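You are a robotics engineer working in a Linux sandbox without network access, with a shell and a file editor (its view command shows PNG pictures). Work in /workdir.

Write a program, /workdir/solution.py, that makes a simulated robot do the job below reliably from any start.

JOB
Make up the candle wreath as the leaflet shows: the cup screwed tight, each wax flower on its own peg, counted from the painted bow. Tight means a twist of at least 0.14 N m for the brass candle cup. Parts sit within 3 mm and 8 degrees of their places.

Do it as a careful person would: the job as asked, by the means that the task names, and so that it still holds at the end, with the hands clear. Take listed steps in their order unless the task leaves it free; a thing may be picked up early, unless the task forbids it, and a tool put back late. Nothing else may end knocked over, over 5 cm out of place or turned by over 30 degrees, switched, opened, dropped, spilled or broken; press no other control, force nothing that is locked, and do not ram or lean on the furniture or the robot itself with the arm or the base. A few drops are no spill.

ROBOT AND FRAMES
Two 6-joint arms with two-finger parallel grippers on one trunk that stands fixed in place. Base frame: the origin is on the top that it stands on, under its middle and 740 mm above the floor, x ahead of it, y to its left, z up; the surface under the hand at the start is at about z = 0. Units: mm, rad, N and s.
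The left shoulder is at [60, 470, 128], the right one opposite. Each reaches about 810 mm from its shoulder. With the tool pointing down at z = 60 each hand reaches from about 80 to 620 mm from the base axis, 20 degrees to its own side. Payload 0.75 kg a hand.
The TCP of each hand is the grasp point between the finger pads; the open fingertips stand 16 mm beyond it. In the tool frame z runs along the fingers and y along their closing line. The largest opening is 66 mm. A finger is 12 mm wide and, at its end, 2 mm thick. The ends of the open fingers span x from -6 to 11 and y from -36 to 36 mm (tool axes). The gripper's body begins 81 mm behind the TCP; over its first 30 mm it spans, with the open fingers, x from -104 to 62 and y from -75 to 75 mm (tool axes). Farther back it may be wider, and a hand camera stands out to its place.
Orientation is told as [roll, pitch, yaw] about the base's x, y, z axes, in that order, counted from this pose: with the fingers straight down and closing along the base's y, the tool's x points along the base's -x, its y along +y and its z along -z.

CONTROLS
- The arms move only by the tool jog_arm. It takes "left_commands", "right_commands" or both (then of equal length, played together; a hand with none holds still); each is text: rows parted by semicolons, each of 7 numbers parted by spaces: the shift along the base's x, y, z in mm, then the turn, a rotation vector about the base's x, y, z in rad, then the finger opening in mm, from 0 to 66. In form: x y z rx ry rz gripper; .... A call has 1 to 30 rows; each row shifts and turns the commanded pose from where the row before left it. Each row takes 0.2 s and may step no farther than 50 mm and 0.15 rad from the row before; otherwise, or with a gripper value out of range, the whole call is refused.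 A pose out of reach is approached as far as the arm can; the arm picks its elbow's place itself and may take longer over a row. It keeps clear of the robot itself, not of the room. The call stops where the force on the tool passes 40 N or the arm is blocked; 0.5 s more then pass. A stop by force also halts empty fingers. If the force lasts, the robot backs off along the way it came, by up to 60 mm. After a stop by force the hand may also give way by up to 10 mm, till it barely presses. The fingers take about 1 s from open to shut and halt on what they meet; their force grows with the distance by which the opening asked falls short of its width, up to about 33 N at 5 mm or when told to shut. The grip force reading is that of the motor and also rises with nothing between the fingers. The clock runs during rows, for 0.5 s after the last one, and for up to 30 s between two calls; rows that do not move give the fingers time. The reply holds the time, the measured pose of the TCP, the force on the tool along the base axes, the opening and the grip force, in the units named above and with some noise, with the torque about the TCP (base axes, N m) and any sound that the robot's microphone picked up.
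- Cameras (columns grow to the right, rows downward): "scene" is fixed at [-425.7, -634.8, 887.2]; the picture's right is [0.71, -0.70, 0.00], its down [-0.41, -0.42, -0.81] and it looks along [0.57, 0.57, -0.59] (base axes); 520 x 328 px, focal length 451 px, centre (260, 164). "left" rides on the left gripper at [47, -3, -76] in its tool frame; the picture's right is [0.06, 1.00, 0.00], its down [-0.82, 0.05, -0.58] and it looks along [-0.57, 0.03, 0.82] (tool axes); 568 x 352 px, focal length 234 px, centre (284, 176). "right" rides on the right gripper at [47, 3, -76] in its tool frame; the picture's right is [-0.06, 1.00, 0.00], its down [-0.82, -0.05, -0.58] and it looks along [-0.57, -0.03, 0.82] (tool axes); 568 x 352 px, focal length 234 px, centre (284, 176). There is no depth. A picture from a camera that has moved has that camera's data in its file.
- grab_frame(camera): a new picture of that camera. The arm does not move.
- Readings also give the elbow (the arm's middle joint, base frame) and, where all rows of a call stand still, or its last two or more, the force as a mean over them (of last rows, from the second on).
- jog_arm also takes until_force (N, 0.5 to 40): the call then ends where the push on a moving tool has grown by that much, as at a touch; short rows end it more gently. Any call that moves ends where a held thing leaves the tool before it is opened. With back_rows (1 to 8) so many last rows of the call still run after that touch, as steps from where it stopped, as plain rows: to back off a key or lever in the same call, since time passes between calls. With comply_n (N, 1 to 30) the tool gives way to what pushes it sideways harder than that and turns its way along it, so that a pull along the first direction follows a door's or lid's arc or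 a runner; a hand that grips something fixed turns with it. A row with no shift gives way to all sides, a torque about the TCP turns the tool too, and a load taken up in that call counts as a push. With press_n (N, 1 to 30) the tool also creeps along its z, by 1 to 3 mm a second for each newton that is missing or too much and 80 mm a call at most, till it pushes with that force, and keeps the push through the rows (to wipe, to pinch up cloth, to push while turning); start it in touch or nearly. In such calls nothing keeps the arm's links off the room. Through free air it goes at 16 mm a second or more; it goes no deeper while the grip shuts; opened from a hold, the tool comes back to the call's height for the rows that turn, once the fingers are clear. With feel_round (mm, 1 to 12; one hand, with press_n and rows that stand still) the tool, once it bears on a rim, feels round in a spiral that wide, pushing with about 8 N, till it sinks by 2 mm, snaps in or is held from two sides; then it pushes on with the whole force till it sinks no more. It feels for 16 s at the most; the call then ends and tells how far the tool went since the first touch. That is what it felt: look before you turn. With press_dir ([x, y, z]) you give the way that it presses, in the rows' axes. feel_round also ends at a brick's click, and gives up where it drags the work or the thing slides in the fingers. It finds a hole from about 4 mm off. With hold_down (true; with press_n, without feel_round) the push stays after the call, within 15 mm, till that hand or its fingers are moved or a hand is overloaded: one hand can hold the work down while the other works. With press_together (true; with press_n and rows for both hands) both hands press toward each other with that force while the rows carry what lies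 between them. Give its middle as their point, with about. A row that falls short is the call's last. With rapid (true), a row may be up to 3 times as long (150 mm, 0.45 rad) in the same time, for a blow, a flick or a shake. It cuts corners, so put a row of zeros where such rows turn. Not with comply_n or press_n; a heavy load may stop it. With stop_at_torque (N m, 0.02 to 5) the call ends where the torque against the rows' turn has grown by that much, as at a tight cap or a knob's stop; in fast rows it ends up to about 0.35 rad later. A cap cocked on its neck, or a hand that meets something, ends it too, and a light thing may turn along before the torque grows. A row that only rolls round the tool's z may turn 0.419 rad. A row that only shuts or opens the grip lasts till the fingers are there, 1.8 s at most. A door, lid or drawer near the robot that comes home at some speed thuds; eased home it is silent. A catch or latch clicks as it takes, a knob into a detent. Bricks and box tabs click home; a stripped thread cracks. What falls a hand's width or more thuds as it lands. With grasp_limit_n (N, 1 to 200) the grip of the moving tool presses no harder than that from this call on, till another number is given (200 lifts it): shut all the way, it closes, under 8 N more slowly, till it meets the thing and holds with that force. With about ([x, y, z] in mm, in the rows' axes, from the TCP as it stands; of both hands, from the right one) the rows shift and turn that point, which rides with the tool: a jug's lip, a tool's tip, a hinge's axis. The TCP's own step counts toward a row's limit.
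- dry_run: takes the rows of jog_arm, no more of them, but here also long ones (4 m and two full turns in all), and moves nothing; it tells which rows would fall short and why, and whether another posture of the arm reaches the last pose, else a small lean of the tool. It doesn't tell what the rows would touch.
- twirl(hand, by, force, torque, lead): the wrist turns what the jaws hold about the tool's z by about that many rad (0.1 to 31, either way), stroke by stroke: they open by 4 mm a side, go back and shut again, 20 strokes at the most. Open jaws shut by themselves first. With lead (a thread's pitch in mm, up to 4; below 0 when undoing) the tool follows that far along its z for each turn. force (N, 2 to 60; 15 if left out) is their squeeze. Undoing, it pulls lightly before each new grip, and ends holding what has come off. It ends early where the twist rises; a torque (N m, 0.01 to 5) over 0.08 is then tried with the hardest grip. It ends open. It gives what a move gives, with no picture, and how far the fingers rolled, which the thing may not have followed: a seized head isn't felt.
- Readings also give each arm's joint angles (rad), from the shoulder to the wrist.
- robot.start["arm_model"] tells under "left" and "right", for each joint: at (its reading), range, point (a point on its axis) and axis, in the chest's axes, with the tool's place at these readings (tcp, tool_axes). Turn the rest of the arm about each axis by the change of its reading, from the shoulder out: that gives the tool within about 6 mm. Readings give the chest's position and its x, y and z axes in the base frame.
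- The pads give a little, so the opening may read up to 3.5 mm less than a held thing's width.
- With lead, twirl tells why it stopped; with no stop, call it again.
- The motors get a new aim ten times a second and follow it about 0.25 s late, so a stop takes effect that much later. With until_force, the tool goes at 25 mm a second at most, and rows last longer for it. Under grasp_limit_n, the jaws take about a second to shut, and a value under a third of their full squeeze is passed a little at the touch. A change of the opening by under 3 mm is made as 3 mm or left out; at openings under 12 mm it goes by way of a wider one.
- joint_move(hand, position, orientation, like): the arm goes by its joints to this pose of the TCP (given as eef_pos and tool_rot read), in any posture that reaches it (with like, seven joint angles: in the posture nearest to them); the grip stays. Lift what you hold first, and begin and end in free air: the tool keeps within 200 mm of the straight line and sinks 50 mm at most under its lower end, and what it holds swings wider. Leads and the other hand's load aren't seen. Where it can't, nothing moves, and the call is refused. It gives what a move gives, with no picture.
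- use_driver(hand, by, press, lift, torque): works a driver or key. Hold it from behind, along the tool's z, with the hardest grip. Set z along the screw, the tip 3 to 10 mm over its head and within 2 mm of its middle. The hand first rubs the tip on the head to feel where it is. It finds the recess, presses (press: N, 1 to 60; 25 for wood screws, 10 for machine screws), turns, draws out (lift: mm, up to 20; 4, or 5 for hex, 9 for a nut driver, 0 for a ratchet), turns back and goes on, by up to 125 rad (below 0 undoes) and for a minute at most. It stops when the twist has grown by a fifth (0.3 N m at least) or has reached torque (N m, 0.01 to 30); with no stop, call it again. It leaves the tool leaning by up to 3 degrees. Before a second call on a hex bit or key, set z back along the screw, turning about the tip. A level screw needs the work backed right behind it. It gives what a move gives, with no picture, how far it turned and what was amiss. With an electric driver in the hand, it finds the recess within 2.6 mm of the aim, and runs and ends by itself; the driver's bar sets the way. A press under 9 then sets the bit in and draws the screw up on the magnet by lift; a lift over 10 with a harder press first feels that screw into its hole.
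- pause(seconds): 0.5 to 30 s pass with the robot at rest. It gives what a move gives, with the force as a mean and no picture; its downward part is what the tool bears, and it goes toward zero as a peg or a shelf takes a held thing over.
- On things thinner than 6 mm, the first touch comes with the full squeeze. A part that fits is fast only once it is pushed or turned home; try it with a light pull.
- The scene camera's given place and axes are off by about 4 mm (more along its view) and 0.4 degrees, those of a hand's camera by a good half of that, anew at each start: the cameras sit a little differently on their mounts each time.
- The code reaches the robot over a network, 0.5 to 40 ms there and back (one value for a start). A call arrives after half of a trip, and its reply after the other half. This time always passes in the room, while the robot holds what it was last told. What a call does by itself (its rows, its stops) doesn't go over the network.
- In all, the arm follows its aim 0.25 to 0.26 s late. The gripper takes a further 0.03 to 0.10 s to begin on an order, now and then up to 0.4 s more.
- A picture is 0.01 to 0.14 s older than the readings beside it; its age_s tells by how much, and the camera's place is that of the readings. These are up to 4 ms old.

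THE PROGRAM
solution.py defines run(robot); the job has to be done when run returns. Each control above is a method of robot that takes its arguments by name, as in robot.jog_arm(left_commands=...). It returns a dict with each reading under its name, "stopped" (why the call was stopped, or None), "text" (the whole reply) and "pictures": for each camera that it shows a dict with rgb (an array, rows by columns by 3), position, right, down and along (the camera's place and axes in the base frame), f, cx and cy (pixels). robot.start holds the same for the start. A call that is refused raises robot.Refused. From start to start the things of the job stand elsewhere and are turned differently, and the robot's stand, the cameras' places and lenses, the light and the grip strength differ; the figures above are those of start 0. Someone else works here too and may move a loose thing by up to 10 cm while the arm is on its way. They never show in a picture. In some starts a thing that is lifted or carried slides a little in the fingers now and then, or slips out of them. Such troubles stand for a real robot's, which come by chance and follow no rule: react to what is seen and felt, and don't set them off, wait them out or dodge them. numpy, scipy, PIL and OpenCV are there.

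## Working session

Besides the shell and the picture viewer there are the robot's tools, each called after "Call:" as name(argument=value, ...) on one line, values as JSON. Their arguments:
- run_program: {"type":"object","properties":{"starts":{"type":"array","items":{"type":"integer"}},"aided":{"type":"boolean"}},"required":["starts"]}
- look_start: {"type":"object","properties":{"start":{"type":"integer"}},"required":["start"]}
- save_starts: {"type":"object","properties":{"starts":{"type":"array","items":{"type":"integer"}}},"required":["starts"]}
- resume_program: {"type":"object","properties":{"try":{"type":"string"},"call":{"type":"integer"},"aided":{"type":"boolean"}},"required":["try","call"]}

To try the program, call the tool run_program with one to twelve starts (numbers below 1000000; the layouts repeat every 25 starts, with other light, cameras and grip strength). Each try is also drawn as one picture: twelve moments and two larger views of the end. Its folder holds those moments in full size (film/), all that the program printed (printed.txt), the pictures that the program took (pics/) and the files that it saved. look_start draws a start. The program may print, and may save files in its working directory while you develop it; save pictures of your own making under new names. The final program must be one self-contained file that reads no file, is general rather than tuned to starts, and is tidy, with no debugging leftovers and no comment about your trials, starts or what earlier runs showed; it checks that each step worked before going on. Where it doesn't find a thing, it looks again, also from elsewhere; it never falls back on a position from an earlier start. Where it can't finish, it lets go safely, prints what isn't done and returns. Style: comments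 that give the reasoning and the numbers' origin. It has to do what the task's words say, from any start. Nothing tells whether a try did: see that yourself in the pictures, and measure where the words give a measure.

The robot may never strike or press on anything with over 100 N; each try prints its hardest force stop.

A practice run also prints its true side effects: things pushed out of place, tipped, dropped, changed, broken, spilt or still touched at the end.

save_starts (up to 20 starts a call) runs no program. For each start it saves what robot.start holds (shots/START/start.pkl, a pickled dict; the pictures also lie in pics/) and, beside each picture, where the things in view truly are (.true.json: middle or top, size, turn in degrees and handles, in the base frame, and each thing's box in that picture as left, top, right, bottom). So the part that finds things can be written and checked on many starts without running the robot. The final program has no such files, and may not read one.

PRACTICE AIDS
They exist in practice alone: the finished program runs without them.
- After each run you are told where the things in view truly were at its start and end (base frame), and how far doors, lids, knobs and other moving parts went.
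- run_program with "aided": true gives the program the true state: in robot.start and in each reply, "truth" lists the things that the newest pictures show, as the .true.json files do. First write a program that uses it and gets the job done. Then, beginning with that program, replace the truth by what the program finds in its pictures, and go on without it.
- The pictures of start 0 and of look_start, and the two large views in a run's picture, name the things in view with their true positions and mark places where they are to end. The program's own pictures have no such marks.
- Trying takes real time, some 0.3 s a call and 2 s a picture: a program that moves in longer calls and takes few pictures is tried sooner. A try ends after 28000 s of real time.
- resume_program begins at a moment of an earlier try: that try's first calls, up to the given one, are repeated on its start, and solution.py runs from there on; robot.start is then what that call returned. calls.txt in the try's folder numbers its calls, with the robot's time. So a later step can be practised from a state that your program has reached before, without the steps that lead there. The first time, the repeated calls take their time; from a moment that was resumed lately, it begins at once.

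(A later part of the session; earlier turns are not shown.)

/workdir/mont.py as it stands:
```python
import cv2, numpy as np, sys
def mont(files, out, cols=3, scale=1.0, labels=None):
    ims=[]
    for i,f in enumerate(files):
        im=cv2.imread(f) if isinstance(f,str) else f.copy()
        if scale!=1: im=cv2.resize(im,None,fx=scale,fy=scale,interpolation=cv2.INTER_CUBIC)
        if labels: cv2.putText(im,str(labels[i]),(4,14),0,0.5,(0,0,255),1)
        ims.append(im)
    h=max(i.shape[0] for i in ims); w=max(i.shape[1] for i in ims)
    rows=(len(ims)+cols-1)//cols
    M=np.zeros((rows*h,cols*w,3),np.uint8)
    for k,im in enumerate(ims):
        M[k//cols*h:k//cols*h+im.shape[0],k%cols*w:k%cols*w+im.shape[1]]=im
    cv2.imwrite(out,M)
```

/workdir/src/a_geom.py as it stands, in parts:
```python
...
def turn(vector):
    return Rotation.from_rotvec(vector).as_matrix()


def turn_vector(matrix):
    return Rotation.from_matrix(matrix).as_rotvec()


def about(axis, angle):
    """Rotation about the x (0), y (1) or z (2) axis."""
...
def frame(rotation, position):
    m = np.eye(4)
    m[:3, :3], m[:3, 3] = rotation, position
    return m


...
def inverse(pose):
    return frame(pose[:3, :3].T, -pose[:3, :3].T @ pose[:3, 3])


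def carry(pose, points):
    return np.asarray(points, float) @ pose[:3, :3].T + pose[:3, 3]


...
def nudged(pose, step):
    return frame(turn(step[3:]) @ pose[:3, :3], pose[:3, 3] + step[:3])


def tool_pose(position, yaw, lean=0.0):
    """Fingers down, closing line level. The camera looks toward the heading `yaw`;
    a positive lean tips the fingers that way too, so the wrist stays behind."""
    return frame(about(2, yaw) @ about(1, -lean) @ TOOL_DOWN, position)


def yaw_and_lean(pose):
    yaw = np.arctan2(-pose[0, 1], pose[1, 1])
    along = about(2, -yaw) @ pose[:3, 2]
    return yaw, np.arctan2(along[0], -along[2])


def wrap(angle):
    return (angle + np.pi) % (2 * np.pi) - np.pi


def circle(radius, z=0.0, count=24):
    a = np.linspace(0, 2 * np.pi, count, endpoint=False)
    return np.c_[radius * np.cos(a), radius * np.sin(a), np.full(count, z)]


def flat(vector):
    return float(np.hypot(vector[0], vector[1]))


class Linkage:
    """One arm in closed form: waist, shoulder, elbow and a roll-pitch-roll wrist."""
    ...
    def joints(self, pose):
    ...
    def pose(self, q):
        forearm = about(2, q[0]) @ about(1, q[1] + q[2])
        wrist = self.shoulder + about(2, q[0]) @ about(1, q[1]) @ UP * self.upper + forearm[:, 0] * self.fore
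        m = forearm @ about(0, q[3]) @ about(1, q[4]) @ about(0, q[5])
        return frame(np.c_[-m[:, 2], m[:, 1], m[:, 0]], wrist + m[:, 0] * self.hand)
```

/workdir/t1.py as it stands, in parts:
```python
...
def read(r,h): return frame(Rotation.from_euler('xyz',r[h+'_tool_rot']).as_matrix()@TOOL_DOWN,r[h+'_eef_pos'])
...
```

```bash
cd /workdir/src; cat > b_view.py <<'E'


# ------------------------------------------------------------------ pictures

class View:
    """A picture, where it was taken from, and its colours.

    Colours are log ratios less those of the table's wood in the same picture:
    red = ln(R/G), yellow = ln(G/B), light = ln(brightness). That cancels exposure
    and colour cast, and shadows change only `light`."""

    def __init__(self, picture, pose):
        self.pose = pose
        self.focal = picture["f"]
        self.middle = np.array([picture["cx"], picture["cy"]]) - 0.5  # pixel centres at whole numbers
        rgb = np.asarray(picture["rgb"], np.float32) + 8  # 8 keeps the grain of dark pixels in bounds
        self.shape = rgb.shape[:2]
        red, yellow = np.log(rgb[..., 0] / rgb[..., 1]), np.log(rgb[..., 1] / rgb[..., 2])
        light = np.log(rgb.mean(2))
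        wood = (red > 0.05) & (red < 0.45) & (yellow > 0.25) & (yellow < 0.65) & (light > 4.3)
        if wood.sum() < 500:
            wood[:] = True
        self.red, self.yellow, self.light = (c - np.median(c[wood]) for c in (red, yellow, light))
        self.free = np.ones(self.shape, np.uint8)  # 0 where the robot hides the table

    def project(self, points):
        local = (np.asarray(points, float) - self.pose[:3, 3]) @ self.pose[:3, :3]
        return self.middle + self.focal * local[..., :2] / np.maximum(local[..., 2:], 1.0)

    def on_plane(self, pixels, z):
        """Where the rays through these pixels meet the level plane at height z."""
        pixels = np.asarray(pixels, float)
        rays = np.concatenate([(pixels - self.middle) / self.focal, np.ones_like(pixels[..., :1])], -1)
        rays = rays @ self.pose[:3, :3].T
        return self.pose[:3, 3] + rays * (z - self.pose[2, 3]) / np.minimum(rays[..., 2:], -1e-3)

    def sample(self, image, points):
        """The image at a grid of points in space; 0 outside the picture."""
        at = self.project(points).astype(np.float32)
        return cv2.remap(np.asarray(image, np.float32), at[..., 0], at[..., 1], cv2.INTER_LINEAR)

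    def paint(self, mask, points, value):
        """Fills the convex outline of the points."""
        at = np.clip(self.project(points), -4000, 4000).astype(np.float32)
        cv2.fillConvexPoly(mask, np.round(cv2.convexHull(at) * 16).astype(np.int32), value, shift=4)

    def dark(self):
        """The robot's near-black plastic and the painted bow."""
        red, yellow, light = (cv2.GaussianBlur(c, (0, 0), 0.8) for c in (self.red, self.yellow, self.light))
        return (light < -0.6) & (red > -0.38) & (red < 0.15) & (yellow > -0.6) & (yellow < 0.1)

    def green(self):
        """0 on wood, 1 on the garland's paint and on the succulents."""
        return np.clip((-self.red + 0.4 * self.yellow - 0.05) / 0.45, 0, 1)


def grid(half, step, z=0.0):
    axis = np.arange(-half, half + step / 2, step)
    x, y = np.meshgrid(axis, axis)
    return np.dstack([x, y, np.full_like(x, z)])


def blur(image, sigma):
    return cv2.GaussianBlur(np.asarray(image, np.float32), (0, 0), sigma)
E
cat > c_board.py <<'E'


# ------------------------------------------------------------------ the board

BOARD_TOP, BOARD_RADIUS = 18.0, 104.0
PEG_HEIGHT, PEG_RADIUS, STUD_HEIGHT = 9.0, 4.0, 11.0
PEG_ANGLES = np.radians(38.0 + 35.5 * np.arange(9))
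PEGS = np.c_[78.0 * np.cos(PEG_ANGLES), 78.0 * np.sin(PEG_ANGLES), np.zeros(9)]


def board_pose(x, y, yaw):
    """The board's frame: origin on its top at the stud, x toward the bow."""
    return frame(about(2, yaw), [x, y, BOARD_TOP])


class Garland:
    """A map of the painted leaves, learnt while the board is bare. Matching a picture to
    it gives the camera's pose over the board even when few pegs are left in sight."""

    STEP = 0.8  # mm a cell; about a pixel of a hand camera at working distance

    def __init__(self):
        self.cells = grid(104, self.STEP)
        radius = np.hypot(self.cells[..., 0], self.cells[..., 1])
        self.band = (radius > 48) & (radius < 101)
        self.sum = np.zeros(radius.shape, np.float32)
        self.weight = np.zeros(radius.shape, np.float32)

    def unwarp(self, view, board, free):
        """The picture's green on the map's cells, and how many pixels fall on each cell."""
        points = carry(board, self.cells)
        rays = points - view.pose[:3, 3]
        depth = np.maximum(rays @ view.pose[:3, 2], 1.0)
        pixels = (view.focal * self.STEP) ** 2 * np.abs(rays[..., 2]) / depth**3
        seen = (view.sample(free, points) > 0.99) & self.band
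        return view.sample(view.green(), points), (np.minimum(pixels, 2.0) * seen).astype(np.float32)

    def learn(self, view, board, free):
        green, weight = self.unwarp(view, board, free)
        self.sum += green * weight**2
        self.weight += weight**2

    def picture(self):
        return self.sum / np.maximum(self.weight, 1e-9)

    def match(self, view, board, free, spread):
        """Refines the board's pose as this view has it, from a guess whose covariance is `spread`.
        Returns the pose, its covariance and the correlation reached."""
        leaves, known = self.picture(), self.weight > 0
        guess, stiffness = board, np.linalg.inv(spread)
        hessian, likeness = np.zeros((6, 6)), 0.0
        for sigma, rounds in ((3.0, 5), (1.6, 4), (0.9, 4)):
            for _ in range(rounds):
                green, weight = self.unwarp(view, board, free)
                seen = ((weight > 0) & known).astype(np.float32)
                share = blur(seen, sigma / self.STEP)
                use = (share > 0.85) & (seen > 0)
                if use.sum() < 150:
                    return guess, spread, 0.0
                got, want = (blur(m * seen, sigma / self.STEP) / np.maximum(share, 0.05) for m in (green, leaves))
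                slope_y, slope_x = np.gradient((got + want) / 2, self.STEP)
                error = (got - want)[use]
                # Moving the board slides each cell across the plane along its ray to the camera.
                arm = self.cells[use] @ board[:3, :3].T
                ray = arm + board[:3, 3] - view.pose[:3, 3]
                slope = np.c_[slope_x[use], slope_y[use]] @ board[:3, :2].T
                slope -= np.outer((slope * ray).sum(1) / (ray @ board[:3, 2]), board[:3, 2])
                jacobian = np.c_[slope, np.cross(arm, slope)]
                # Neighbouring cells err alike, so they count as one sample in about 60 sigma^2 mm^2,
                # each good to 0.1; what fits much worse than that is something in the way.
                w = weight[use] / (1 + (error / 0.2) ** 2) * self.STEP**2 / (60 * sigma**2) / 0.1**2
                hessian = jacobian.T @ (jacobian * w[:, None])
                pull = jacobian.T @ (w * error) + stiffness @ gap(guess, board)
                board = nudged(board, -np.linalg.solve(hessian + stiffness, pull))
                likeness = np.corrcoef(got[use], want[use])[0, 1] if min(got[use].std(), want[use].std()) > 0.02 else 0.0
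        return board, np.linalg.inv(hessian + stiffness), float(likeness)


def peg_outline(k, margin=0.0):
    return PEGS[k] + np.r_[circle(PEG_RADIUS + margin, 0, 12), circle(PEG_RADIUS + margin, PEG_HEIGHT + margin, 12)]


def white_spots(view):
    """Middles and areas of the small white blobs in a picture."""
    white = (view.yellow < -0.14) & (view.yellow > -0.5) & (view.red > -0.36) & (view.red < 0.05) & (view.light > -0.4)
    count, labels, stats, middles = cv2.connectedComponentsWithStats(white.astype(np.uint8), connectivity=4)
    cut = np.unique(labels[view.free == 0])
    whole = [i for i in range(1, count) if i not in cut and 6 < stats[i, cv2.CC_STAT_AREA] < 1200]
    return middles[whole], stats[whole, cv2.CC_STAT_AREA]


def match_pegs(view, board, spread):
    """Refines the bare board's pose from its pegs. Returns pose, covariance and the number of pegs that fit."""
    spots, areas = white_spots(view)
    middles = PEGS + [0, 0, 4.3]  # the middle of a chamfered peg's outline
    guess, stiffness = board, np.linalg.inv(spread)
    hessian, fitted = np.zeros((6, 6)), 0
    if not len(spots):
        return board, spread, 0
    for gate in (14.0, 14.0, 8.0, 4.0, 2.0, 1.0, 1.0):  # mm; the pegs are 47 mm apart
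        points = carry(board, middles)
        at = view.project(points)
        scale = view.focal / ((points - view.pose[:3, 3]) @ view.pose[:3, 2])
        miss = np.linalg.norm(spots[None] - at[:, None], axis=2) / scale[:, None]
        size = areas[None] / scale[:, None] ** 2  # a peg shows 50 to 110 mm^2
        miss[(size < 35) | (size > 160)] = np.inf
        near = np.flatnonzero(miss.min(1) < gate)
        fitted = len(near)
        if fitted < 4:
            return guess, spread, 0
        error = (at[near] - spots[miss[near].argmin(1)]).ravel()
        steps = np.diag([0.1] * 3 + [1e-3] * 3)
        jacobian = np.array([(view.project(carry(nudged(board, s), middles[near])) - at[near]).ravel() / s.sum()
                             for s in steps]).T
        noise = max(0.3, gate / 4)  # pixels
        w = 1 / (noise**2 + (error / 3) ** 2)
        hessian = jacobian.T @ (jacobian * w[:, None])
        pull = jacobian.T @ (w * error) + stiffness @ gap(guess, board)
        board = nudged(board, -np.linalg.solve(hessian + stiffness, pull))
    return board, np.linalg.inv(hessian + stiffness), fitted


def find_bare_board(view, middle, half):
    """Rough place of the board within `half` mm of `middle`: a ring of green with the dark bow in it.
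    Returns x, y, yaw and a score (about 0.6 when it is all in view)."""
    step = 3.0
    points = grid(half + 111, step, BOARD_TOP) + [middle[0], middle[1], 0]
    free = view.sample(view.free, points)
    green = view.sample(view.green(), points) * free
    radius = np.linalg.norm(grid(111, step)[..., :2], axis=2)
    ring = ((radius > 67) & (radius < 88)).astype(np.float32)
    bare = ((radius < 48) | ((radius > 102) & (radius < 111))).astype(np.float32)
    score = cv2.matchTemplate(green, ring / ring.sum() - bare / bare.sum(), cv2.TM_CCORR)
    row, column = np.unravel_index(score.argmax(), score.shape)
    centre = points[row + len(radius) // 2, column + len(radius) // 2]
    rings = np.array([circle(r, 0, 120) for r in (74, 78, 82, 86, 90)]) + centre
    dark = view.sample(view.dark() * view.free, rings).mean(0)
    dark = sum(np.roll(dark, k) for k in range(-4, 5)) / 9  # the bow spans about 27 degrees
    return centre[0], centre[1], dark.argmax() * 2 * np.pi / 120, float(score.max()), float(dark.max())
E
cd ..; cat > t2.py <<'E'
for f in 'a_geom b_view c_board'.split(): exec(open(f'src/{f}.py').read())
import pickle,time,sys
from mont import mont
np.set_printoptions(precision=2,suppress=True,linewidth=170)
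def campose(p):
    u,s,v=np.linalg.svd(np.stack([p['right'],p['down'],p['along']],1)); return frame(u@v,p['position'])
def mk(p):
    v=View(p,campose(p)); d=cv2.morphologyEx(v.dark().astype(np.uint8),cv2.MORPH_OPEN,np.ones((5,5)))
    n,lab=cv2.connectedComponents(d); big=np.isin(lab,[k for k in np.unique(lab[-3:]) if k>0])
    v.free=(cv2.dilate(big.astype(np.uint8),np.ones((7,7)))==0).astype(np.uint8); return v
S=np.diag([15,15,8,.05,.05,.1])**2
ims=[]
for run in sys.argv[1:]:
    L,M,am=pickle.load(open(f'runs/{run}/log.pkl','rb')); G=Garland(); obs=[]
    for i,l in enumerate(L):
        b=[x for x in l['truth'] if 'board' in x['name']]
        if l['tag']!='board' or not b: continue
        b=b[0]; v=mk(l['pic']); x,y,yaw,sc,dk=find_bare_board(v,b['centre'],60)
        B,C,n=match_pegs(v,board_pose(x,y,np.radians(b['yaw']-90)),S)
        free=v.free.copy()
        for k in range(9): v.paint(free,carry(B,peg_outline(k,1.5)),0)
        obs.append((i,v,B,C,n,free))
        if n>=7: G.learn(v,B,free)
    out=[];E=[]
    for i,v,B,C,n,free in obs:
        t=time.time(); B2,C2,lk=G.match(v,B,free,S); g=gap(B,B2)
        if n>=7: E.append(g*[1,1,1,57,57,57])
        if i%4==0: print(i,n,'dense-peg',g*[1,1,1,57,57,57],'sd',np.sqrt(np.diag(C2))*[1,1,1,57,57,57],'peg sd',np.sqrt(np.diag(C))*[1,1,1,57,57,57],round(lk,2),round(time.time()-t,2))
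        if lk>.9: out.append((i,inverse(B2)@v.pose))
    print(run,len(out),len(E),np.mean(E,0),np.std(E,0)); pickle.dump(out,open(f'v/d2_{run}.pkl','wb'))
    ims.append(cv2.cvtColor((G.picture()*255).astype(np.uint8),cv2.COLOR_GRAY2BGR))
mont(ims,'v/a.png',3,2)
E
python3 t2.py 005_start1 005_start7 005_start18
```

```text
4 6 dense-peg [-0.09 -0.17  0.09  0.11  0.15  0.09] sd [0.08 0.1  0.15 0.17 0.19 0.06] peg sd [0.13 0.23 0.26 0.41 0.38 0.15] 1.0 0.13
8 7 dense-peg [ 0.19 -0.01 -0.64  0.24 -0.22  0.06] sd [0.11 0.15 0.19 0.11 0.13 0.09] peg sd [0.15 0.29 0.35 0.17 0.21 0.09] 0.98 0.13
12 8 dense-peg [ 0.05  0.03 -0.08 -0.07  0.18  0.01] sd [0.12 0.09 0.16 0.12 0.1  0.08] peg sd [0.21 0.11 0.28 0.18 0.17 0.09] 0.99 0.14
16 7 dense-peg [-0.1  -0.16  0.07  0.14  0.04 -0.  ] sd [0.09 0.1  0.18 0.21 0.21 0.07] peg sd [0.11 0.12 0.31 0.37 0.37 0.09] 1.0 0.14
20 7 dense-peg [-0.01 -0.07  0.05  0.08  0.    0.04] sd [0.08 0.08 0.14 0.14 0.13 0.07] peg sd [0.12 0.1  0.23 0.29 0.24 0.1 ] 1.0 0.13
24 9 dense-peg [-0.14 -0.07  0.4  -0.3  -0.06 -0.07] sd [0.08 0.09 0.16 0.11 0.13 0.07] peg sd [0.11 0.15 0.27 0.18 0.2  0.08] 1.0 0.14
28 7 dense-peg [-0.16 -0.13  0.4  -0.14  0.05  0.01] sd [0.07 0.08 0.15 0.18 0.14 0.06] peg sd [0.1  0.1  0.28 0.31 0.26 0.07] 1.0 0.13
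32 7 dense-peg [-0.05 -0.12  0.12  0.14  0.09  0.  ] sd [0.07 0.08 0.13 0.14 0.11 0.06] peg sd [0.1  0.1  0.21 0.28 0.18 0.09] 1.0 0.13
005_start1 32 24 [-0.01 -0.06 -0.08  0.1  -0.05  0.02] [0.13 0.07 0.42 0.21 0.13 0.05]
4 7 dense-peg [ 0.16 -0.08 -0.17  0.24  0.21 -0.04] sd [0.12 0.14 0.2  0.22 0.18 0.1 ] peg sd [0.13 0.2  0.41 0.36 0.41 0.15] 1.0 0.15
8 6 dense-peg [ 0.05  0.02  0.05  0.24  0.21 -0.  ] sd [0.08 0.07 0.13 0.13 0.1  0.06] peg sd [0.13 0.12 0.27 0.27 0.17 0.08] 1.0 0.15
12 6 dense-peg [-0.01 -0.04 -0.04 -0.08  0.27 -0.03] sd [0.08 0.08 0.17 0.18 0.13 0.07] peg sd [0.12 0.13 0.29 0.38 0.24 0.1 ] 1.0 0.15
16 5 dense-peg [-0.01 -0.12  0.04  0.09  0.24 -0.03] sd [0.1  0.11 0.11 0.19 0.14 0.07] peg sd [0.13 0.2  0.21 0.39 0.31 0.12] 1.0 0.13
20 7 dense-peg [ 0.03 -0.05  0.14  0.03  0.23 -0.03] sd [0.12 0.08 0.14 0.12 0.1  0.07] peg sd [0.18 0.1  0.22 0.22 0.18 0.12] 1.0 0.15
24 7 dense-peg [-0.11 -0.07  0.36 -0.17 -0.06 -0.1 ] sd [0.12 0.09 0.18 0.12 0.12 0.08] peg sd [0.18 0.17 0.33 0.19 0.24 0.08] 1.0 0.15
28 7 dense-peg [-0.16 -0.11  0.2   0.27 -0.16  0.06] sd [0.07 0.08 0.12 0.17 0.16 0.05] peg sd [0.09 0.12 0.21 0.34 0.25 0.08] 1.0 0.15
32 7 dense-peg [-0.01 -0.05  0.19 -0.04 -0.21 -0.07] sd [0.08 0.09 0.16 0.18 0.18 0.07] peg sd [0.12 0.11 0.3  0.31 0.32 0.09] 1.0 0.15
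005_start7 32 15 [ 0.   -0.07  0.08  0.02  0.03 -0.02] [0.1  0.08 0.2  0.16 0.19 0.07]
4 6 dense-peg [-0.07 -0.51 -1.75 -0.29 -0.73  0.32] sd [0.12 0.24 0.39 0.25 0.19 0.11] peg sd [0.18 0.31 0.46 0.37 0.31 0.21] 0.99 0.11
8 4 dense-peg [-0.25 -0.28 -1.26 -0.27 -1.04  0.29] sd [0.21 0.18 0.7  0.58 0.39 0.18] peg sd [0.56 0.45 2.   1.62 0.91 0.5 ] 1.0 0.11
12 5 dense-peg [ 0.14 -0.61 -1.58 -0.47 -0.78  0.23] sd [0.11 0.31 0.62 0.33 0.29 0.16] peg sd [0.14 0.34 0.78 0.51 0.4  0.19] 1.0 0.11
16 5 dense-peg [ 0.29  0.08 -0.27  0.3  -0.29 -0.24] sd [0.23 0.15 0.5  0.52 0.37 0.17] peg sd [0.2  0.14 0.62 0.76 0.36 0.13] 1.0 0.11
20 8 dense-peg [ 0.09 -0.05 -0.17  0.05  0.07  0.  ] sd [0.14 0.07 0.19 0.14 0.16 0.08] peg sd [0.2  0.1  0.29 0.21 0.2  0.09] 0.99 0.12
24 8 dense-peg [ 0.04  0.07 -0.09 -0.   -0.05 -0.07] sd [0.09 0.1  0.2  0.14 0.15 0.07] peg sd [0.1  0.15 0.26 0.19 0.25 0.1 ] 1.0 0.12
28 7 dense-peg [ 0.08 -0.03 -0.38  0.12 -0.13 -0.  ] sd [0.1  0.09 0.16 0.21 0.24 0.06] peg sd [0.12 0.1  0.27 0.31 0.42 0.08] 1.0 0.13
32 6 dense-peg [ 0.05 -0.14 -0.08  0.2  -0.03  0.02] sd [0.08 0.1  0.12 0.12 0.15 0.08] peg sd [0.11 0.11 0.17 0.24 0.2  0.11] 1.0 0.12
005_start18 32 17 [ 0.05 -0.03 -0.06  0.04  0.01  0.01] [0.11 0.05 0.27 0.13 0.15 0.05]
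```

View /workdir/v/a.png

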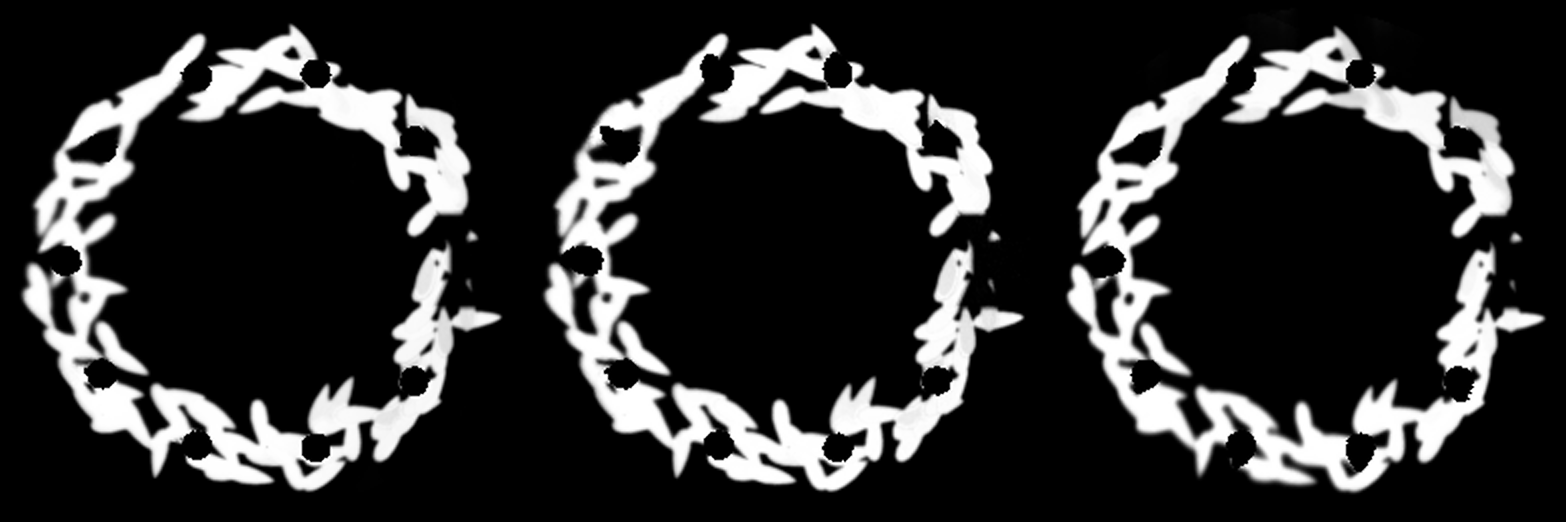

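```bash
cd /workdir; cat > t3.py <<'E'
for f in 'a_geom b_view c_board'.split(): exec(open(f'src/{f}.py').read())
import pickle,time,sys
from scipy.optimize import least_squares
np.set_printoptions(precision=2,suppress=True,linewidth=190)
def campose(p):
    u,s,v=np.linalg.svd(np.stack([p['right'],p['down'],p['along']],1)); return frame(u@v,p['position'])
def read(r,h): return frame(Rotation.from_euler('xyz',r[h+'_tool_rot']).as_matrix()@TOOL_DOWN,r[h+'_eef_pos'])
s0=pickle.load(open('shots/1/start.pkl','rb')); K={h:Linkage(s0,h) for h in HANDS}
def loads(k,q):
    # moments of the hand's weight
    T=k.pose(q); fa=about(2,q[0])@about(1,q[1]+q[2]); W=T[:3,3]-k.hand*T[:3,2]
    a4=fa[:,0]; a5=(fa@about(0,q[3]))[:,1]; a6=T[:3,2]
    out=[]
    for c in (T[:3,2],T[:3,0]):
        m=np.cross(c,-UP); out.append([m@a4,m@a5,m@a6])
    return np.array(out),flat(W-k.shoulder)/500
for run in sys.argv[1:]:
    L,M,am=pickle.load(open(f'runs/{run}/log.pkl','rb')); ps=pickle.load(open(f'v/d2_{run}.pkl','rb'))
    b=[x for x in L[1]['truth'] if 'board' in x['name']][0]; b0=np.r_[b['centre'][:2],np.radians(b['yaw']-90)]
    D=[]
    for i,C in ps:
        l=L[i];h=l['hand'];T=read(l['read'],h);q=K[h].joints(T); qp=K[h].joints(read(L[i-1]['read'],h))
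        D.append((h,q,inverse(T)@campose(l['pic']),C,np.sign(q-qp),*loads(K[h],q)))
    def res(x,mode):
        r=[];B=board_pose(*(b0+x[24:27]*[1,1,.01])); e=x[27:]*mode
        for h,q,m,C,sg,ld,rc in D:
            y=x[:12] if h=='left' else x[12:24]
            dq=y[:6].copy(); dq[1]+=e[0]*(rc-1); dq[3:]+=ld[0]*e[1:4]+ld[1]*e[4:7]; dq+=sg*e[7:13]
            dq[3:5]+=np.tanh(ld[0,:2]/.05)*e[15:17]
            T=K[h].pose(q+dq/100)@frame(turn(y[9:12]/100),y[6:9])@m
            C2=frame(C[:3,:3],C[:3,3]*(1+e[13]/100)+[0,0,e[14]])
            g=gap(inverse(B)@T,C2); 
            g0=gap(B,T@inverse(C2))
            r+=[*g0[:3],*np.degrees(g0[3:])*2]
        return np.r_[r,x[6:9]/6,x[9:12]/1,x[18:21]/6,x[21:24]/1,x[27:]*.02,x[:6]*.05,x[12:18]*.05]
    for name,idx in (('none',[]),('scale',[13,14]),('flex',[0,1,2,3,4,5,6]),('all',range(17))):
        mode=np.zeros(17);mode[list(idx)]=1
        s=least_squares(res,np.zeros(44),args=(mode,),loss='soft_l1',max_nfev=10); e=s.fun[:6*len(D)].reshape(-1,6)
        print(run,name,'rms',np.sqrt((e**2).mean(0))/[1,1,1,2,2,2],'B',s.x[24:27],'\n    ',(s.x[27:]*mode) if idx else '')
    print('  mounts',s.x[6:12],s.x[18:24])
E
time python3 t3.py 005_start1 005_start7 005_start18
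```

```text
005_start1 none rms [0.33 0.26 0.21 0.09 0.07 0.13] B [ 7.39 -3.13 -0.74] 
     
005_start1 scale rms [0.29 0.23 0.19 0.09 0.07 0.13] B [ 7.22 -3.32 -0.78] 
     [ 0.   -0.   -0.    0.    0.   -0.    0.   -0.    0.    0.    0.   -0.    0.   -0.93  1.74  0.    0.  ]
005_start1 flex rms [0.33 0.24 0.21 0.08 0.07 0.12] B [ 7.29 -3.28 -0.77] 
     [ 0.1   0.46  0.41  0.    0.17  0.25 -0.45  0.    0.    0.    0.    0.    0.    0.    0.    0.    0.  ]
005_start1 all rms [0.23 0.16 0.18 0.08 0.06 0.11] B [ 6.96 -3.35 -0.75] 
     [ 0.02  0.34  0.31 -0.    0.23  0.32  4.47  0.01 -0.02 -0.04 -0.07 -0.   -0.13 -1.01  1.01 -0.03 -0.01]
  mounts [-2.33  2.24  2.09  0.12 -0.24 -0.  ] [ 2.85  0.04 -1.48 -0.25 -0.05 -0.01]
005_start7 none rms [0.32 0.22 0.23 0.13 0.08 0.08] B [-1.06  0.39 -1.91] 
     
005_start7 scale rms [0.3  0.2  0.21 0.13 0.08 0.07] B [-1.03  0.28 -1.9 ] 
     [ 0.   -0.    0.   -0.   -0.   -0.    0.    0.   -0.    0.    0.   -0.   -0.   -0.26  0.12  0.    0.  ]
005_start7 flex rms [0.31 0.25 0.23 0.12 0.08 0.08] B [-0.9   0.2  -1.95] 
     [-0.09  0.22  0.1  -0.    0.14  0.05  0.03  0.    0.    0.    0.    0.    0.    0.    0.    0.    0.  ]
005_start7 all rms [0.25 0.15 0.16 0.12 0.08 0.07] B [-0.78  0.12 -2.14] 
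     [-0.09  0.04  0.16 -0.    0.07  0.06  0.08 -0.   -0.01  0.01 -0.04  0.02 -0.   -0.66  0.9  -0.04 -0.01]
  mounts [ 0.35 -1.96  0.86  0.05 -0.03  0.17] [-2.18  1.69  0.43 -0.03 -0.02 -0.18]
005_start18 none rms [0.46 0.44 0.32 0.14 0.13 0.16] B [-3.74 -1.55 -1.01] 
     
005_start18 scale rms [0.4  0.44 0.32 0.14 0.13 0.16] B [-3.41 -1.31 -1.  ] 
     [-0.    0.   -0.   -0.   -0.    0.   -0.   -0.    0.   -0.    0.    0.    0.   -1.   -0.65  0.    0.  ]
005_start18 flex rms [0.47 0.37 0.31 0.14 0.13 0.16] B [-5.61 -1.73 -0.88] 
     [ 0.19  0.73 -0.16  0.    0.41  0.4   0.52  0.    0.    0.    0.    0.    0.    0.    0.    0.    0.  ]
005_start18 all rms [0.3  0.37 0.28 0.13 0.13 0.1 ] B [-5.68 -1.87 -0.73] 
     [ 0.3   1.04  0.93  0.    0.32  0.34  0.57  0.01 -0.02 -0.02 -0.07  0.04 -0.16 -1.06 -1.49 -0.05 -0.14]
  mounts [ 1.62  0.79 -1.94  0.03  0.21  0.  ] [-1.04 -1.93  5.49  0.13 -0.23 -0.01]
real	0m25.606s
user	0m35.902s
sys	0m0.108s
```

```bash
cd /workdir/src; sed -i 's/78.0 \* np.cos(PEG_ANGLES), 78.0 \* np.sin/77.5 * np.cos(PEG_ANGLES), 77.5 * np.sin/' c_board.py; cat > e_arm.py <<'E'


# ------------------------------------------------------------------ the robot

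class Calibration:
    """Kalman filter for what makes the readings untrue (six joint zeros and the camera's seat,
    for each arm) together with the board's place, against which they are measured."""

    def __init__(self):
        arm = np.r_[np.radians([1.3, 0.8, 1.0, 2.2, 2.2, 3.0]), [2.0] * 3, np.radians([0.2] * 3)]
        self.state = np.zeros(27)
        self.spread = np.diag(np.r_[arm, arm, 0, 0, 0] ** 2)

    @property
    def board(self):
        return board_pose(*self.state[24:])

    def set_board(self, place, shift, twist):
        self.state[24:] = place
        self.spread[24:], self.spread[:, 24:] = 0, 0
        self.loosen_board(shift, twist)

    def loosen_board(self, shift, twist):
        self.spread[24:, 24:] += np.diag([shift, shift, twist]) ** 2

    def sensitivity(self, measure):
        """Jacobian of measure(state)."""
        here = measure(self.state)
        return np.array([(measure(self.state + step) - here) / 1e-4 for step in np.eye(27) * 1e-4]).T

    def update(self, jacobian, before, change, after):
        """Takes in that a measured quantity moved by `change` and its covariance fell from before to after."""
        gain = self.spread @ jacobian.T @ np.linalg.inv(before)
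        self.state = self.state + gain @ change
        self.spread = self.spread - gain @ (before - after) @ gain.T


class Arm:
    """Moves one arm to true poses, allowing for its joints' zeros and friction."""

    # How far each joint trails its command while it turns, in rad (half the dead band at a reversal).
    TRAIL = np.array([0.0032, 0.0055, 0.0080, 0.0015, 0.0045, 0.0035])

    def __init__(self, robot, hand, calibration):
        self.robot, self.hand, self.calibration = robot, hand, calibration
        self.side = 1 if hand == "left" else -1
        self.slots = slice(0, 12) if hand == "left" else slice(12, 24)
        self.link = Linkage(robot.start, hand)
        self.trail = np.zeros(6)
        self.opening = 66.0
        self.take(robot.start)

    def take(self, reply):
        self.reply = reply
        rotation = Rotation.from_euler("xyz", reply[self.hand + "_tool_rot"]).as_matrix() @ TOOL_DOWN
        self.reading = frame(rotation, reply[self.hand + "_eef_pos"])
        self.joints = self.link.joints(self.reading)
        self.width = reply[self.hand + "_width"]
        self.force = np.array(reply[self.hand + "_force"])
        return reply

    @property
    def zeros(self):
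        return self.calibration.state[self.slots][:6]

    @property
    def pose(self):
        return self.link.pose(self.joints + self.zeros)

    def jog(self, rows, **options):
        text = "; ".join(" ".join(f"{v:.5f}" for v in (*row, self.opening)) for row in rows)
        return self.take(self.robot.jog_arm(**{self.hand + "_commands": text}, **options))

    def follow(self, poses, **options):
        """Goes through true poses that lie a row's step apart. Returns why it stopped, or None."""
        for first in range(0, len(poses), 28):
            joints, trail, rows = self.joints, self.trail, []
            command = self.link.pose(joints + trail)
            for pose in poses[first:first + 28]:
                goal = self.link.joints(pose) - self.zeros
                turning = np.abs(goal - joints) > 0.15 * self.TRAIL
                trail = np.where(turning, np.sign(goal - joints) * self.TRAIL, trail)
                joints = np.where(turning, goal, joints)
                rows.append(gap(command, self.link.pose(joints + trail)))
                command = self.link.pose(joints + trail)
            stopped = self.jog(rows, **options)["stopped"]
            self.trail = np.clip(joints + trail - self.joints, -self.TRAIL, self.TRAIL)
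            if stopped:
                self.trail[:] = 0
                return stopped
        return None

    def line(self, start, goal, step=38.0):
        """Poses along a straight line. The yaw goes the way round that the wrist's range allows."""
        ends = []
        for pose in (start, goal):
            yaw, lean = yaw_and_lean(pose)
            ends.append(np.r_[pose[:3, 3], wrap(yaw - self.heading(pose[:3, 3])), lean])
        way = ends[1] - ends[0]
        swing = abs(self.heading(goal[:3, 3]) - self.heading(start[:3, 3]))
        count = int(max(np.linalg.norm(way[:3]) / step, np.hypot(abs(way[3]) + 1.5 * swing, way[4]) / 0.11)) + 1
        between = [ends[0] + way * k / count for k in range(1, count)]
        return [tool_pose(v[:3], v[3] + self.heading(v[:3]), v[4]) for v in between] + [goal]

    def heading(self, point):
        return np.arctan2(*(point[:2] - self.link.shoulder[:2])[::-1])

    def move(self, goal, step=38.0, **options):
        return self.follow(self.line(self.pose, goal, step), **options)

    def settle(self, goal, tolerance=0.5, tries=6):
        """Corrects until the TCP is that near the goal (twice as far in height). Returns the miss."""
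        for attempt in range(tries + 1):
            miss = gap(self.pose, goal)
            size = max(flat(miss), abs(miss[2]) / 2, np.linalg.norm(miss[3:]) * 30)
            if size < tolerance or attempt == tries:
                return size
            self.move(goal)

    def grip(self, opening, **options):
        self.opening = opening
        return self.jog([np.zeros(6)], **options)

    def camera(self, picture):
        """The camera's true pose at a picture, as a function of the calibration's state."""
        axes = Rotation.from_matrix(np.c_[picture["right"], picture["down"], picture["along"]]).as_matrix()
        read = frame(axes, picture["position"])
        joints = self.link.joints(read @ inverse(self.mount))

        def pose(state):
            own = state[self.slots]
            return self.link.pose(joints + own[:6]) @ nudged(self.mount, own[6:])
        return pose

    @property
    def mount(self):
        picture, start = self.robot.start["pictures"][self.hand], self.robot.start
        axes = Rotation.from_matrix(np.c_[picture["right"], picture["down"], picture["along"]]).as_matrix()
        rotation = Rotation.from_euler("xyz", start[self.hand + "_tool_rot"]).as_matrix() @ TOOL_DOWN
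        return inverse(frame(rotation, start[self.hand + "_eef_pos"])) @ frame(axes, picture["position"])
E
cd ..; cat > t4.py <<'E'
for f in 'a_geom b_view c_board e_arm'.split(): exec(open(f'src/{f}.py').read())
import pickle
np.set_printoptions(precision=4,suppress=True,linewidth=190)
class R: pass
for h in HANDS:
    ms=[]
    for i in range(25):
        r=R(); r.start=pickle.load(open(f'shots/{i}/start.pkl','rb')); m=Arm(r,h,Calibration()).mount; ms.append(np.r_[m[:3,3],turn_vector(m[:3,:3]),m[:3,:3].ravel()])
    print(np.mean(ms,0),np.std(ms,0)[:6])
E
python3 t4.py
```

```text
[ 47.0536  -2.7087 -75.2257  -0.4903  -0.4622   1.4597   0.0595  -0.8164  -0.5744   0.9982   0.0488   0.0341   0.0002  -0.5754   0.8179] [0.6842 0.7858 0.1856 0.0014 0.0011 0.001 ]
[ 46.9488   2.9495 -76.3782  -0.4692  -0.4984   1.5745  -0.06    -0.8164  -0.5743   0.9982  -0.049   -0.0346   0.0001  -0.5754   0.8179] [0.8034 0.8307 0.1423 0.0014 0.0014 0.0011]
```

```bash
cd /workdir; cat > t4.py <<'E'
for f in 'a_geom b_view c_board e_arm'.split(): exec(open(f'src/{f}.py').read())
import pickle
np.set_printoptions(precision=4,suppress=True,linewidth=190)
class R: pass
def campose(p):
    u,s,v=np.linalg.svd(np.stack([p['right'],p['down'],p['along']],1)); return frame(u@v,p['position'])
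def read(r,h): return frame(Rotation.from_euler('xyz',r[h+'_tool_rot']).as_matrix()@TOOL_DOWN,r[h+'_eef_pos'])
for i in (1,7,18):
  L,M,am=pickle.load(open(f'runs/005_start{i}/log.pkl','rb'))
  for h in HANDS:
    r=R(); r.start=pickle.load(open(f'shots/{i}/start.pkl','rb')); m=Arm(r,h,Calibration()).mount
    ms=[inverse(read(l['read'],h))@campose(l['pic']) for l in L if l['hand']==h]; ms=[np.r_[x[:3,3],turn_vector(x[:3,:3])] for x in ms]
    print(i,h,m[:3,3],np.mean(ms,0),np.std(ms,0))
E
python3 t4.py
```

```text
1 left [ 46.3546  -3.5265 -75.1519] [ 46.3959  -3.0083 -75.2434  -0.492   -0.4609   1.4591] [0.3547 0.805  0.2057 0.0011 0.002  0.0015]
1 right [ 47.078    1.9227 -76.3024] [ 47.2983   2.1138 -76.3781  -0.471   -0.4985   1.5731] [0.6477 0.525  0.1713 0.0012 0.0015 0.0012]
7 left [ 47.8325  -3.2833 -75.1788] [ 47.6958  -3.4203 -75.0811  -0.4888  -0.4618   1.4586] [0.73   0.517  0.1944 0.0011 0.002  0.0009]
7 right [ 48.2554   3.4536 -76.5555] [ 47.7368   3.4041 -76.4187  -0.4677  -0.4977   1.5735] [0.7482 0.6254 0.1636 0.0012 0.0014 0.001 ]
18 left [ 46.4554  -3.7238 -75.3542] [ 46.6814  -2.1899 -75.0362  -0.4902  -0.4598   1.4589] [0.3746 0.5062 0.1693 0.0013 0.001  0.0007]
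18 right [ 46.9736   1.8711 -76.6491] [ 47.3335   2.1167 -76.1348  -0.4701  -0.4983   1.5726] [0.7226 0.3951 0.1949 0.0012 0.001  0.0011]
```

```bash
cd /workdir; cat > t4.py <<'E'
for f in 'a_geom b_view c_board e_arm'.split(): exec(open(f'src/{f}.py').read())
import pickle, lib0
np.set_printoptions(precision=2,suppress=True,linewidth=190)
def campose(p):
    u,s,v=np.linalg.svd(np.stack([p['right'],p['down'],p['along']],1)); return frame(u@v,p['position'])
def read(r,h): return frame(Rotation.from_euler('xyz',r[h+'_tool_rot']).as_matrix()@TOOL_DOWN,r[h+'_eef_pos'])
for i in (1,7):
  L,M,am=pickle.load(open(f'runs/005_start{i}/log.pkl','rb'))
  for h in HANDS:
    A=[];B=[];C=[]
    for l in L:
        if l['hand']!=h: continue
        F=frame(*lib0.fk(am[h],np.array(l['read'][h+'_joint angles']))); T=read(l['read'],h); c=campose(l['pic'])
        A.append((inverse(F)@c)[:3,3]); B.append(T[:3,3]-F[:3,3]); C.append(T[:3,3]-(c[:3,3]-T[:3,:3]@[47,-3 if h=='left' else 3,-76]))
    print(i,h,'cam in fk',np.mean(A,0),np.std(A,0),'eef-fk',np.mean(B,0),np.std(B,0),'eef-cam(base axes)',np.mean(C,0),np.std(C,0))
L,M,am=pickle.load(open(f'runs/005_start1/log.pkl','rb'))
for h,p,R,r in [m for m in M if m[0]=='left'][::3]:
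    F=frame(*lib0.fk(am[h],np.array(r[h+'_joint angles']))); print(r['t'],np.array(r['left_eef_pos']),gap(F,read(r,h))*[1,1,1,1e3,1e3,1e3])
E
python3 t4.py
```

```text
1 left cam in fk [ 46.46  -3.19 -75.27] [0.42 0.78 0.32] eef-fk [-0.18 -0.25  0.06] [0.23 0.27 0.34] eef-cam(base axes) [-0.92  0.5   0.74] [0.28 0.16 0.14]
1 right cam in fk [ 47.49   2.12 -76.35] [0.62 0.58 0.41] eef-fk [-0.14 -0.03 -0.03] [0.37 0.19 0.43] eef-cam(base axes) [-0.1   1.25 -0.32] [0.17 0.16 0.15]
7 left cam in fk [ 47.6   -3.4  -75.08] [0.73 0.61 0.47] eef-fk [ 0.02  0.08 -0.  ] [0.32 0.2  0.44] eef-cam(base axes) [1.05 0.45 0.97] [0.21 0.19 0.13]
7 right cam in fk [ 47.84   3.41 -76.31] [0.74 0.71 0.39] eef-fk [-0.15 -0.1  -0.14] [0.28 0.17 0.4 ] eef-cam(base axes) [ 1.18 -0.44 -0.41] [0.23 0.17 0.16]
4.3 [200.1 420.  308.6] [-0.12 -0.09  0.22 -0.39  0.52  1.52]
11.1 [217.7  36.8 103.8] [-0.14 -0.1   0.22  0.52 -1.58 -0.75]
21.1 [220.1 114.3 126.5] [-0.08 -0.44  0.03 -0.68 -1.16 -0.43]
26.7 [231.3 143.2 120.8] [-0.25 -0.57 -0.17  0.02 -0.3  -0.4 ]
33.9 [259.8  32.4 138.8] [-0.06 -0.66  0.18 -2.23  0.14  0.09]
44.6 [258.2  28.8 142.1] [-0.46 -0.39  0.56 -0.88  0.75 -1.16]
51.5 [252.8  63.  137.1] [-0.27 -0.25  0.16  0.24  0.35 -1.22]
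53.7 [253.   63.2 135.5] [-0.08 -0.02  0.36 -0.4  -1.28  0.79]
56.0 [255.3  64.2 135.3] [ 0.18  0.01  0.16 -0.41 -1.24  0.79]
58.2 [257.   64.7 133.6] [-0.21 -0.34  0.12 -0.91 -0.39 -1.2 ]
60.5 [259.9  63.8 133.3] [ 0.73 -0.31  0.62 -1.81 -0.81  0.8 ]
62.7 [257.9  63.5 133.3] [-0.05 -0.01  0.62  0.19 -0.83 -1.19]
65.0 [254.8  63.4 131.9] [-0.09 -0.08 -0.21 -0.37  0.63  0.2 ]
67.2 [252.7  63.5 130.4] [-0.54 -0.31  0.35 -0.09  1.35  0.2 ]
69.5 [250.7  64.3 126.2] [-0.37  0.1  -0.64  1.91  1.38 -0.81]
71.7 [249.8  63.8 123.2] [-0.46 -0.01 -0.13  0.53  1.06 -0.8 ]
74.0 [249.9  63.4 119.1] [-0.36 -0.4  -0.14  0.08 -0.84 -0.81]
76.2 [249.4  64.7 119.2] [-0.44  0.   -0.04  0.53  1.06  0.2 ]
78.5 [248.6  65.5 122.7] [-0.26 -0.24 -0.05 -0.44 -0.57  0.19]
82.7 [202.4 421.5 306.7] [ 0.24 -0.15  0.41 -1.16 -1.4   0.99]
```

```bash
cd /workdir; python3 - <<'E'
s=open('t3.py').read()
s=s.replace("inverse(T)@campose(l['pic'])","frame(turn([-0.4903,-0.4622,1.4597] if h=='left' else [-0.4692,-0.4984,1.5745]),[47,-3 if h=='left' else 3,-76])").replace("('flex',[0,1,2,3,4,5,6]),","")
open('t3.py','w').write(s)
s=open('src/e_arm.py').read()
s=s[:s.index("    def camera(self, picture):")]
s=s.replace("""        self.take(robot.start)
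""","""        self.take(robot.start)
        picture = robot.start["pictures"][hand]
        self.mount = inverse(self.reading) @ camera_pose(picture)
""")
s+='''    def camera(self, state):
        """The hand camera's true pose under a state of the calibration."""
        own = state[self.slots]
        return self.link.pose(self.joints + own[:6]) @ nudged(self.mount, own[6:])
'''
open('src/e_arm.py','w').write(s)
s=open('src/b_view.py').read()
s=s.replace('''class View:''','''def camera_pose(picture):
    axes = Rotation.from_matrix(np.c_[picture["right"], picture["down"], picture["along"]]).as_matrix()
    return frame(axes, picture["position"])


class View:''')
open('src/b_view.py','w').write(s)
E
python3 t3.py 005_start1 005_start7 005_start18
```

```text
005_start1 none rms [0.29 0.24 0.24 0.09 0.07 0.09] B [ 6.87 -1.84 -0.66] 
     
005_start1 scale rms [0.26 0.21 0.22 0.09 0.07 0.1 ] B [ 6.69 -2.04 -0.69] 
     [-0.    0.   -0.    0.   -0.    0.   -0.    0.    0.   -0.   -0.   -0.    0.   -0.98  1.91  0.    0.  ]
005_start1 all rms [0.21 0.16 0.22 0.08 0.07 0.08] B [ 6.2  -2.02 -0.69] 
     [ 0.18  0.33  0.42 -0.    0.26  0.24  3.69  0.01 -0.02 -0.02 -0.05  0.01 -0.11 -1.05  1.76 -0.04 -0.03]
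  mounts [-2.24  2.67  2.19  0.02 -0.22 -0.  ] [ 2.84 -0.09 -1.07 -0.22 -0.01 -0.01]
005_start7 none rms [0.17 0.3  0.23 0.13 0.09 0.08] B [-0.87  0.18 -1.94] 
     
005_start7 scale rms [0.14 0.15 0.19 0.12 0.07 0.06] B [-0.93  0.03 -2.1 ] 
     [-0.   -0.    0.   -0.   -0.   -0.   -0.   -0.   -0.    0.    0.   -0.    0.   -0.33  0.67  0.    0.  ]
005_start7 all rms [0.14 0.17 0.15 0.11 0.07 0.06] B [-0.54 -0.03 -2.23] 
     [-0.05 -0.09  0.09 -0.    0.06  0.14  0.1  -0.01 -0.03 -0.01 -0.01 -0.    0.04 -0.47  0.85  0.01  0.  ]
  mounts [ 0.58 -1.86  1.04  0.08  0.04  0.14] [-1.93  1.85  0.11  0.    0.04 -0.11]
005_start18 none rms [0.4  0.3  0.25 0.13 0.12 0.14] B [-4.2  -0.87 -0.9 ] 
     
005_start18 scale rms [0.35 0.33 0.25 0.14 0.12 0.14] B [-3.65 -0.64 -1.05] 
     [ 0.    0.   -0.    0.    0.    0.   -0.    0.    0.   -0.    0.   -0.    0.   -0.74 -0.62  0.    0.  ]
005_start18 all rms [0.52 0.97 0.36 0.17 0.24 0.15] B [-1.39 -0.05 -1.19] 
     [-0.06  0.06  0.32 -0.    0.12  0.24 -0.21 -0.   -0.05 -0.07 -0.   -0.   -0.09 -0.95 -0.76 -0.06 -0.23]
  mounts [ 1.22  1.22 -0.8   0.19  0.59  1.45] [-1.69 -1.24  0.03  0.27 -0.17 -3.28]
```

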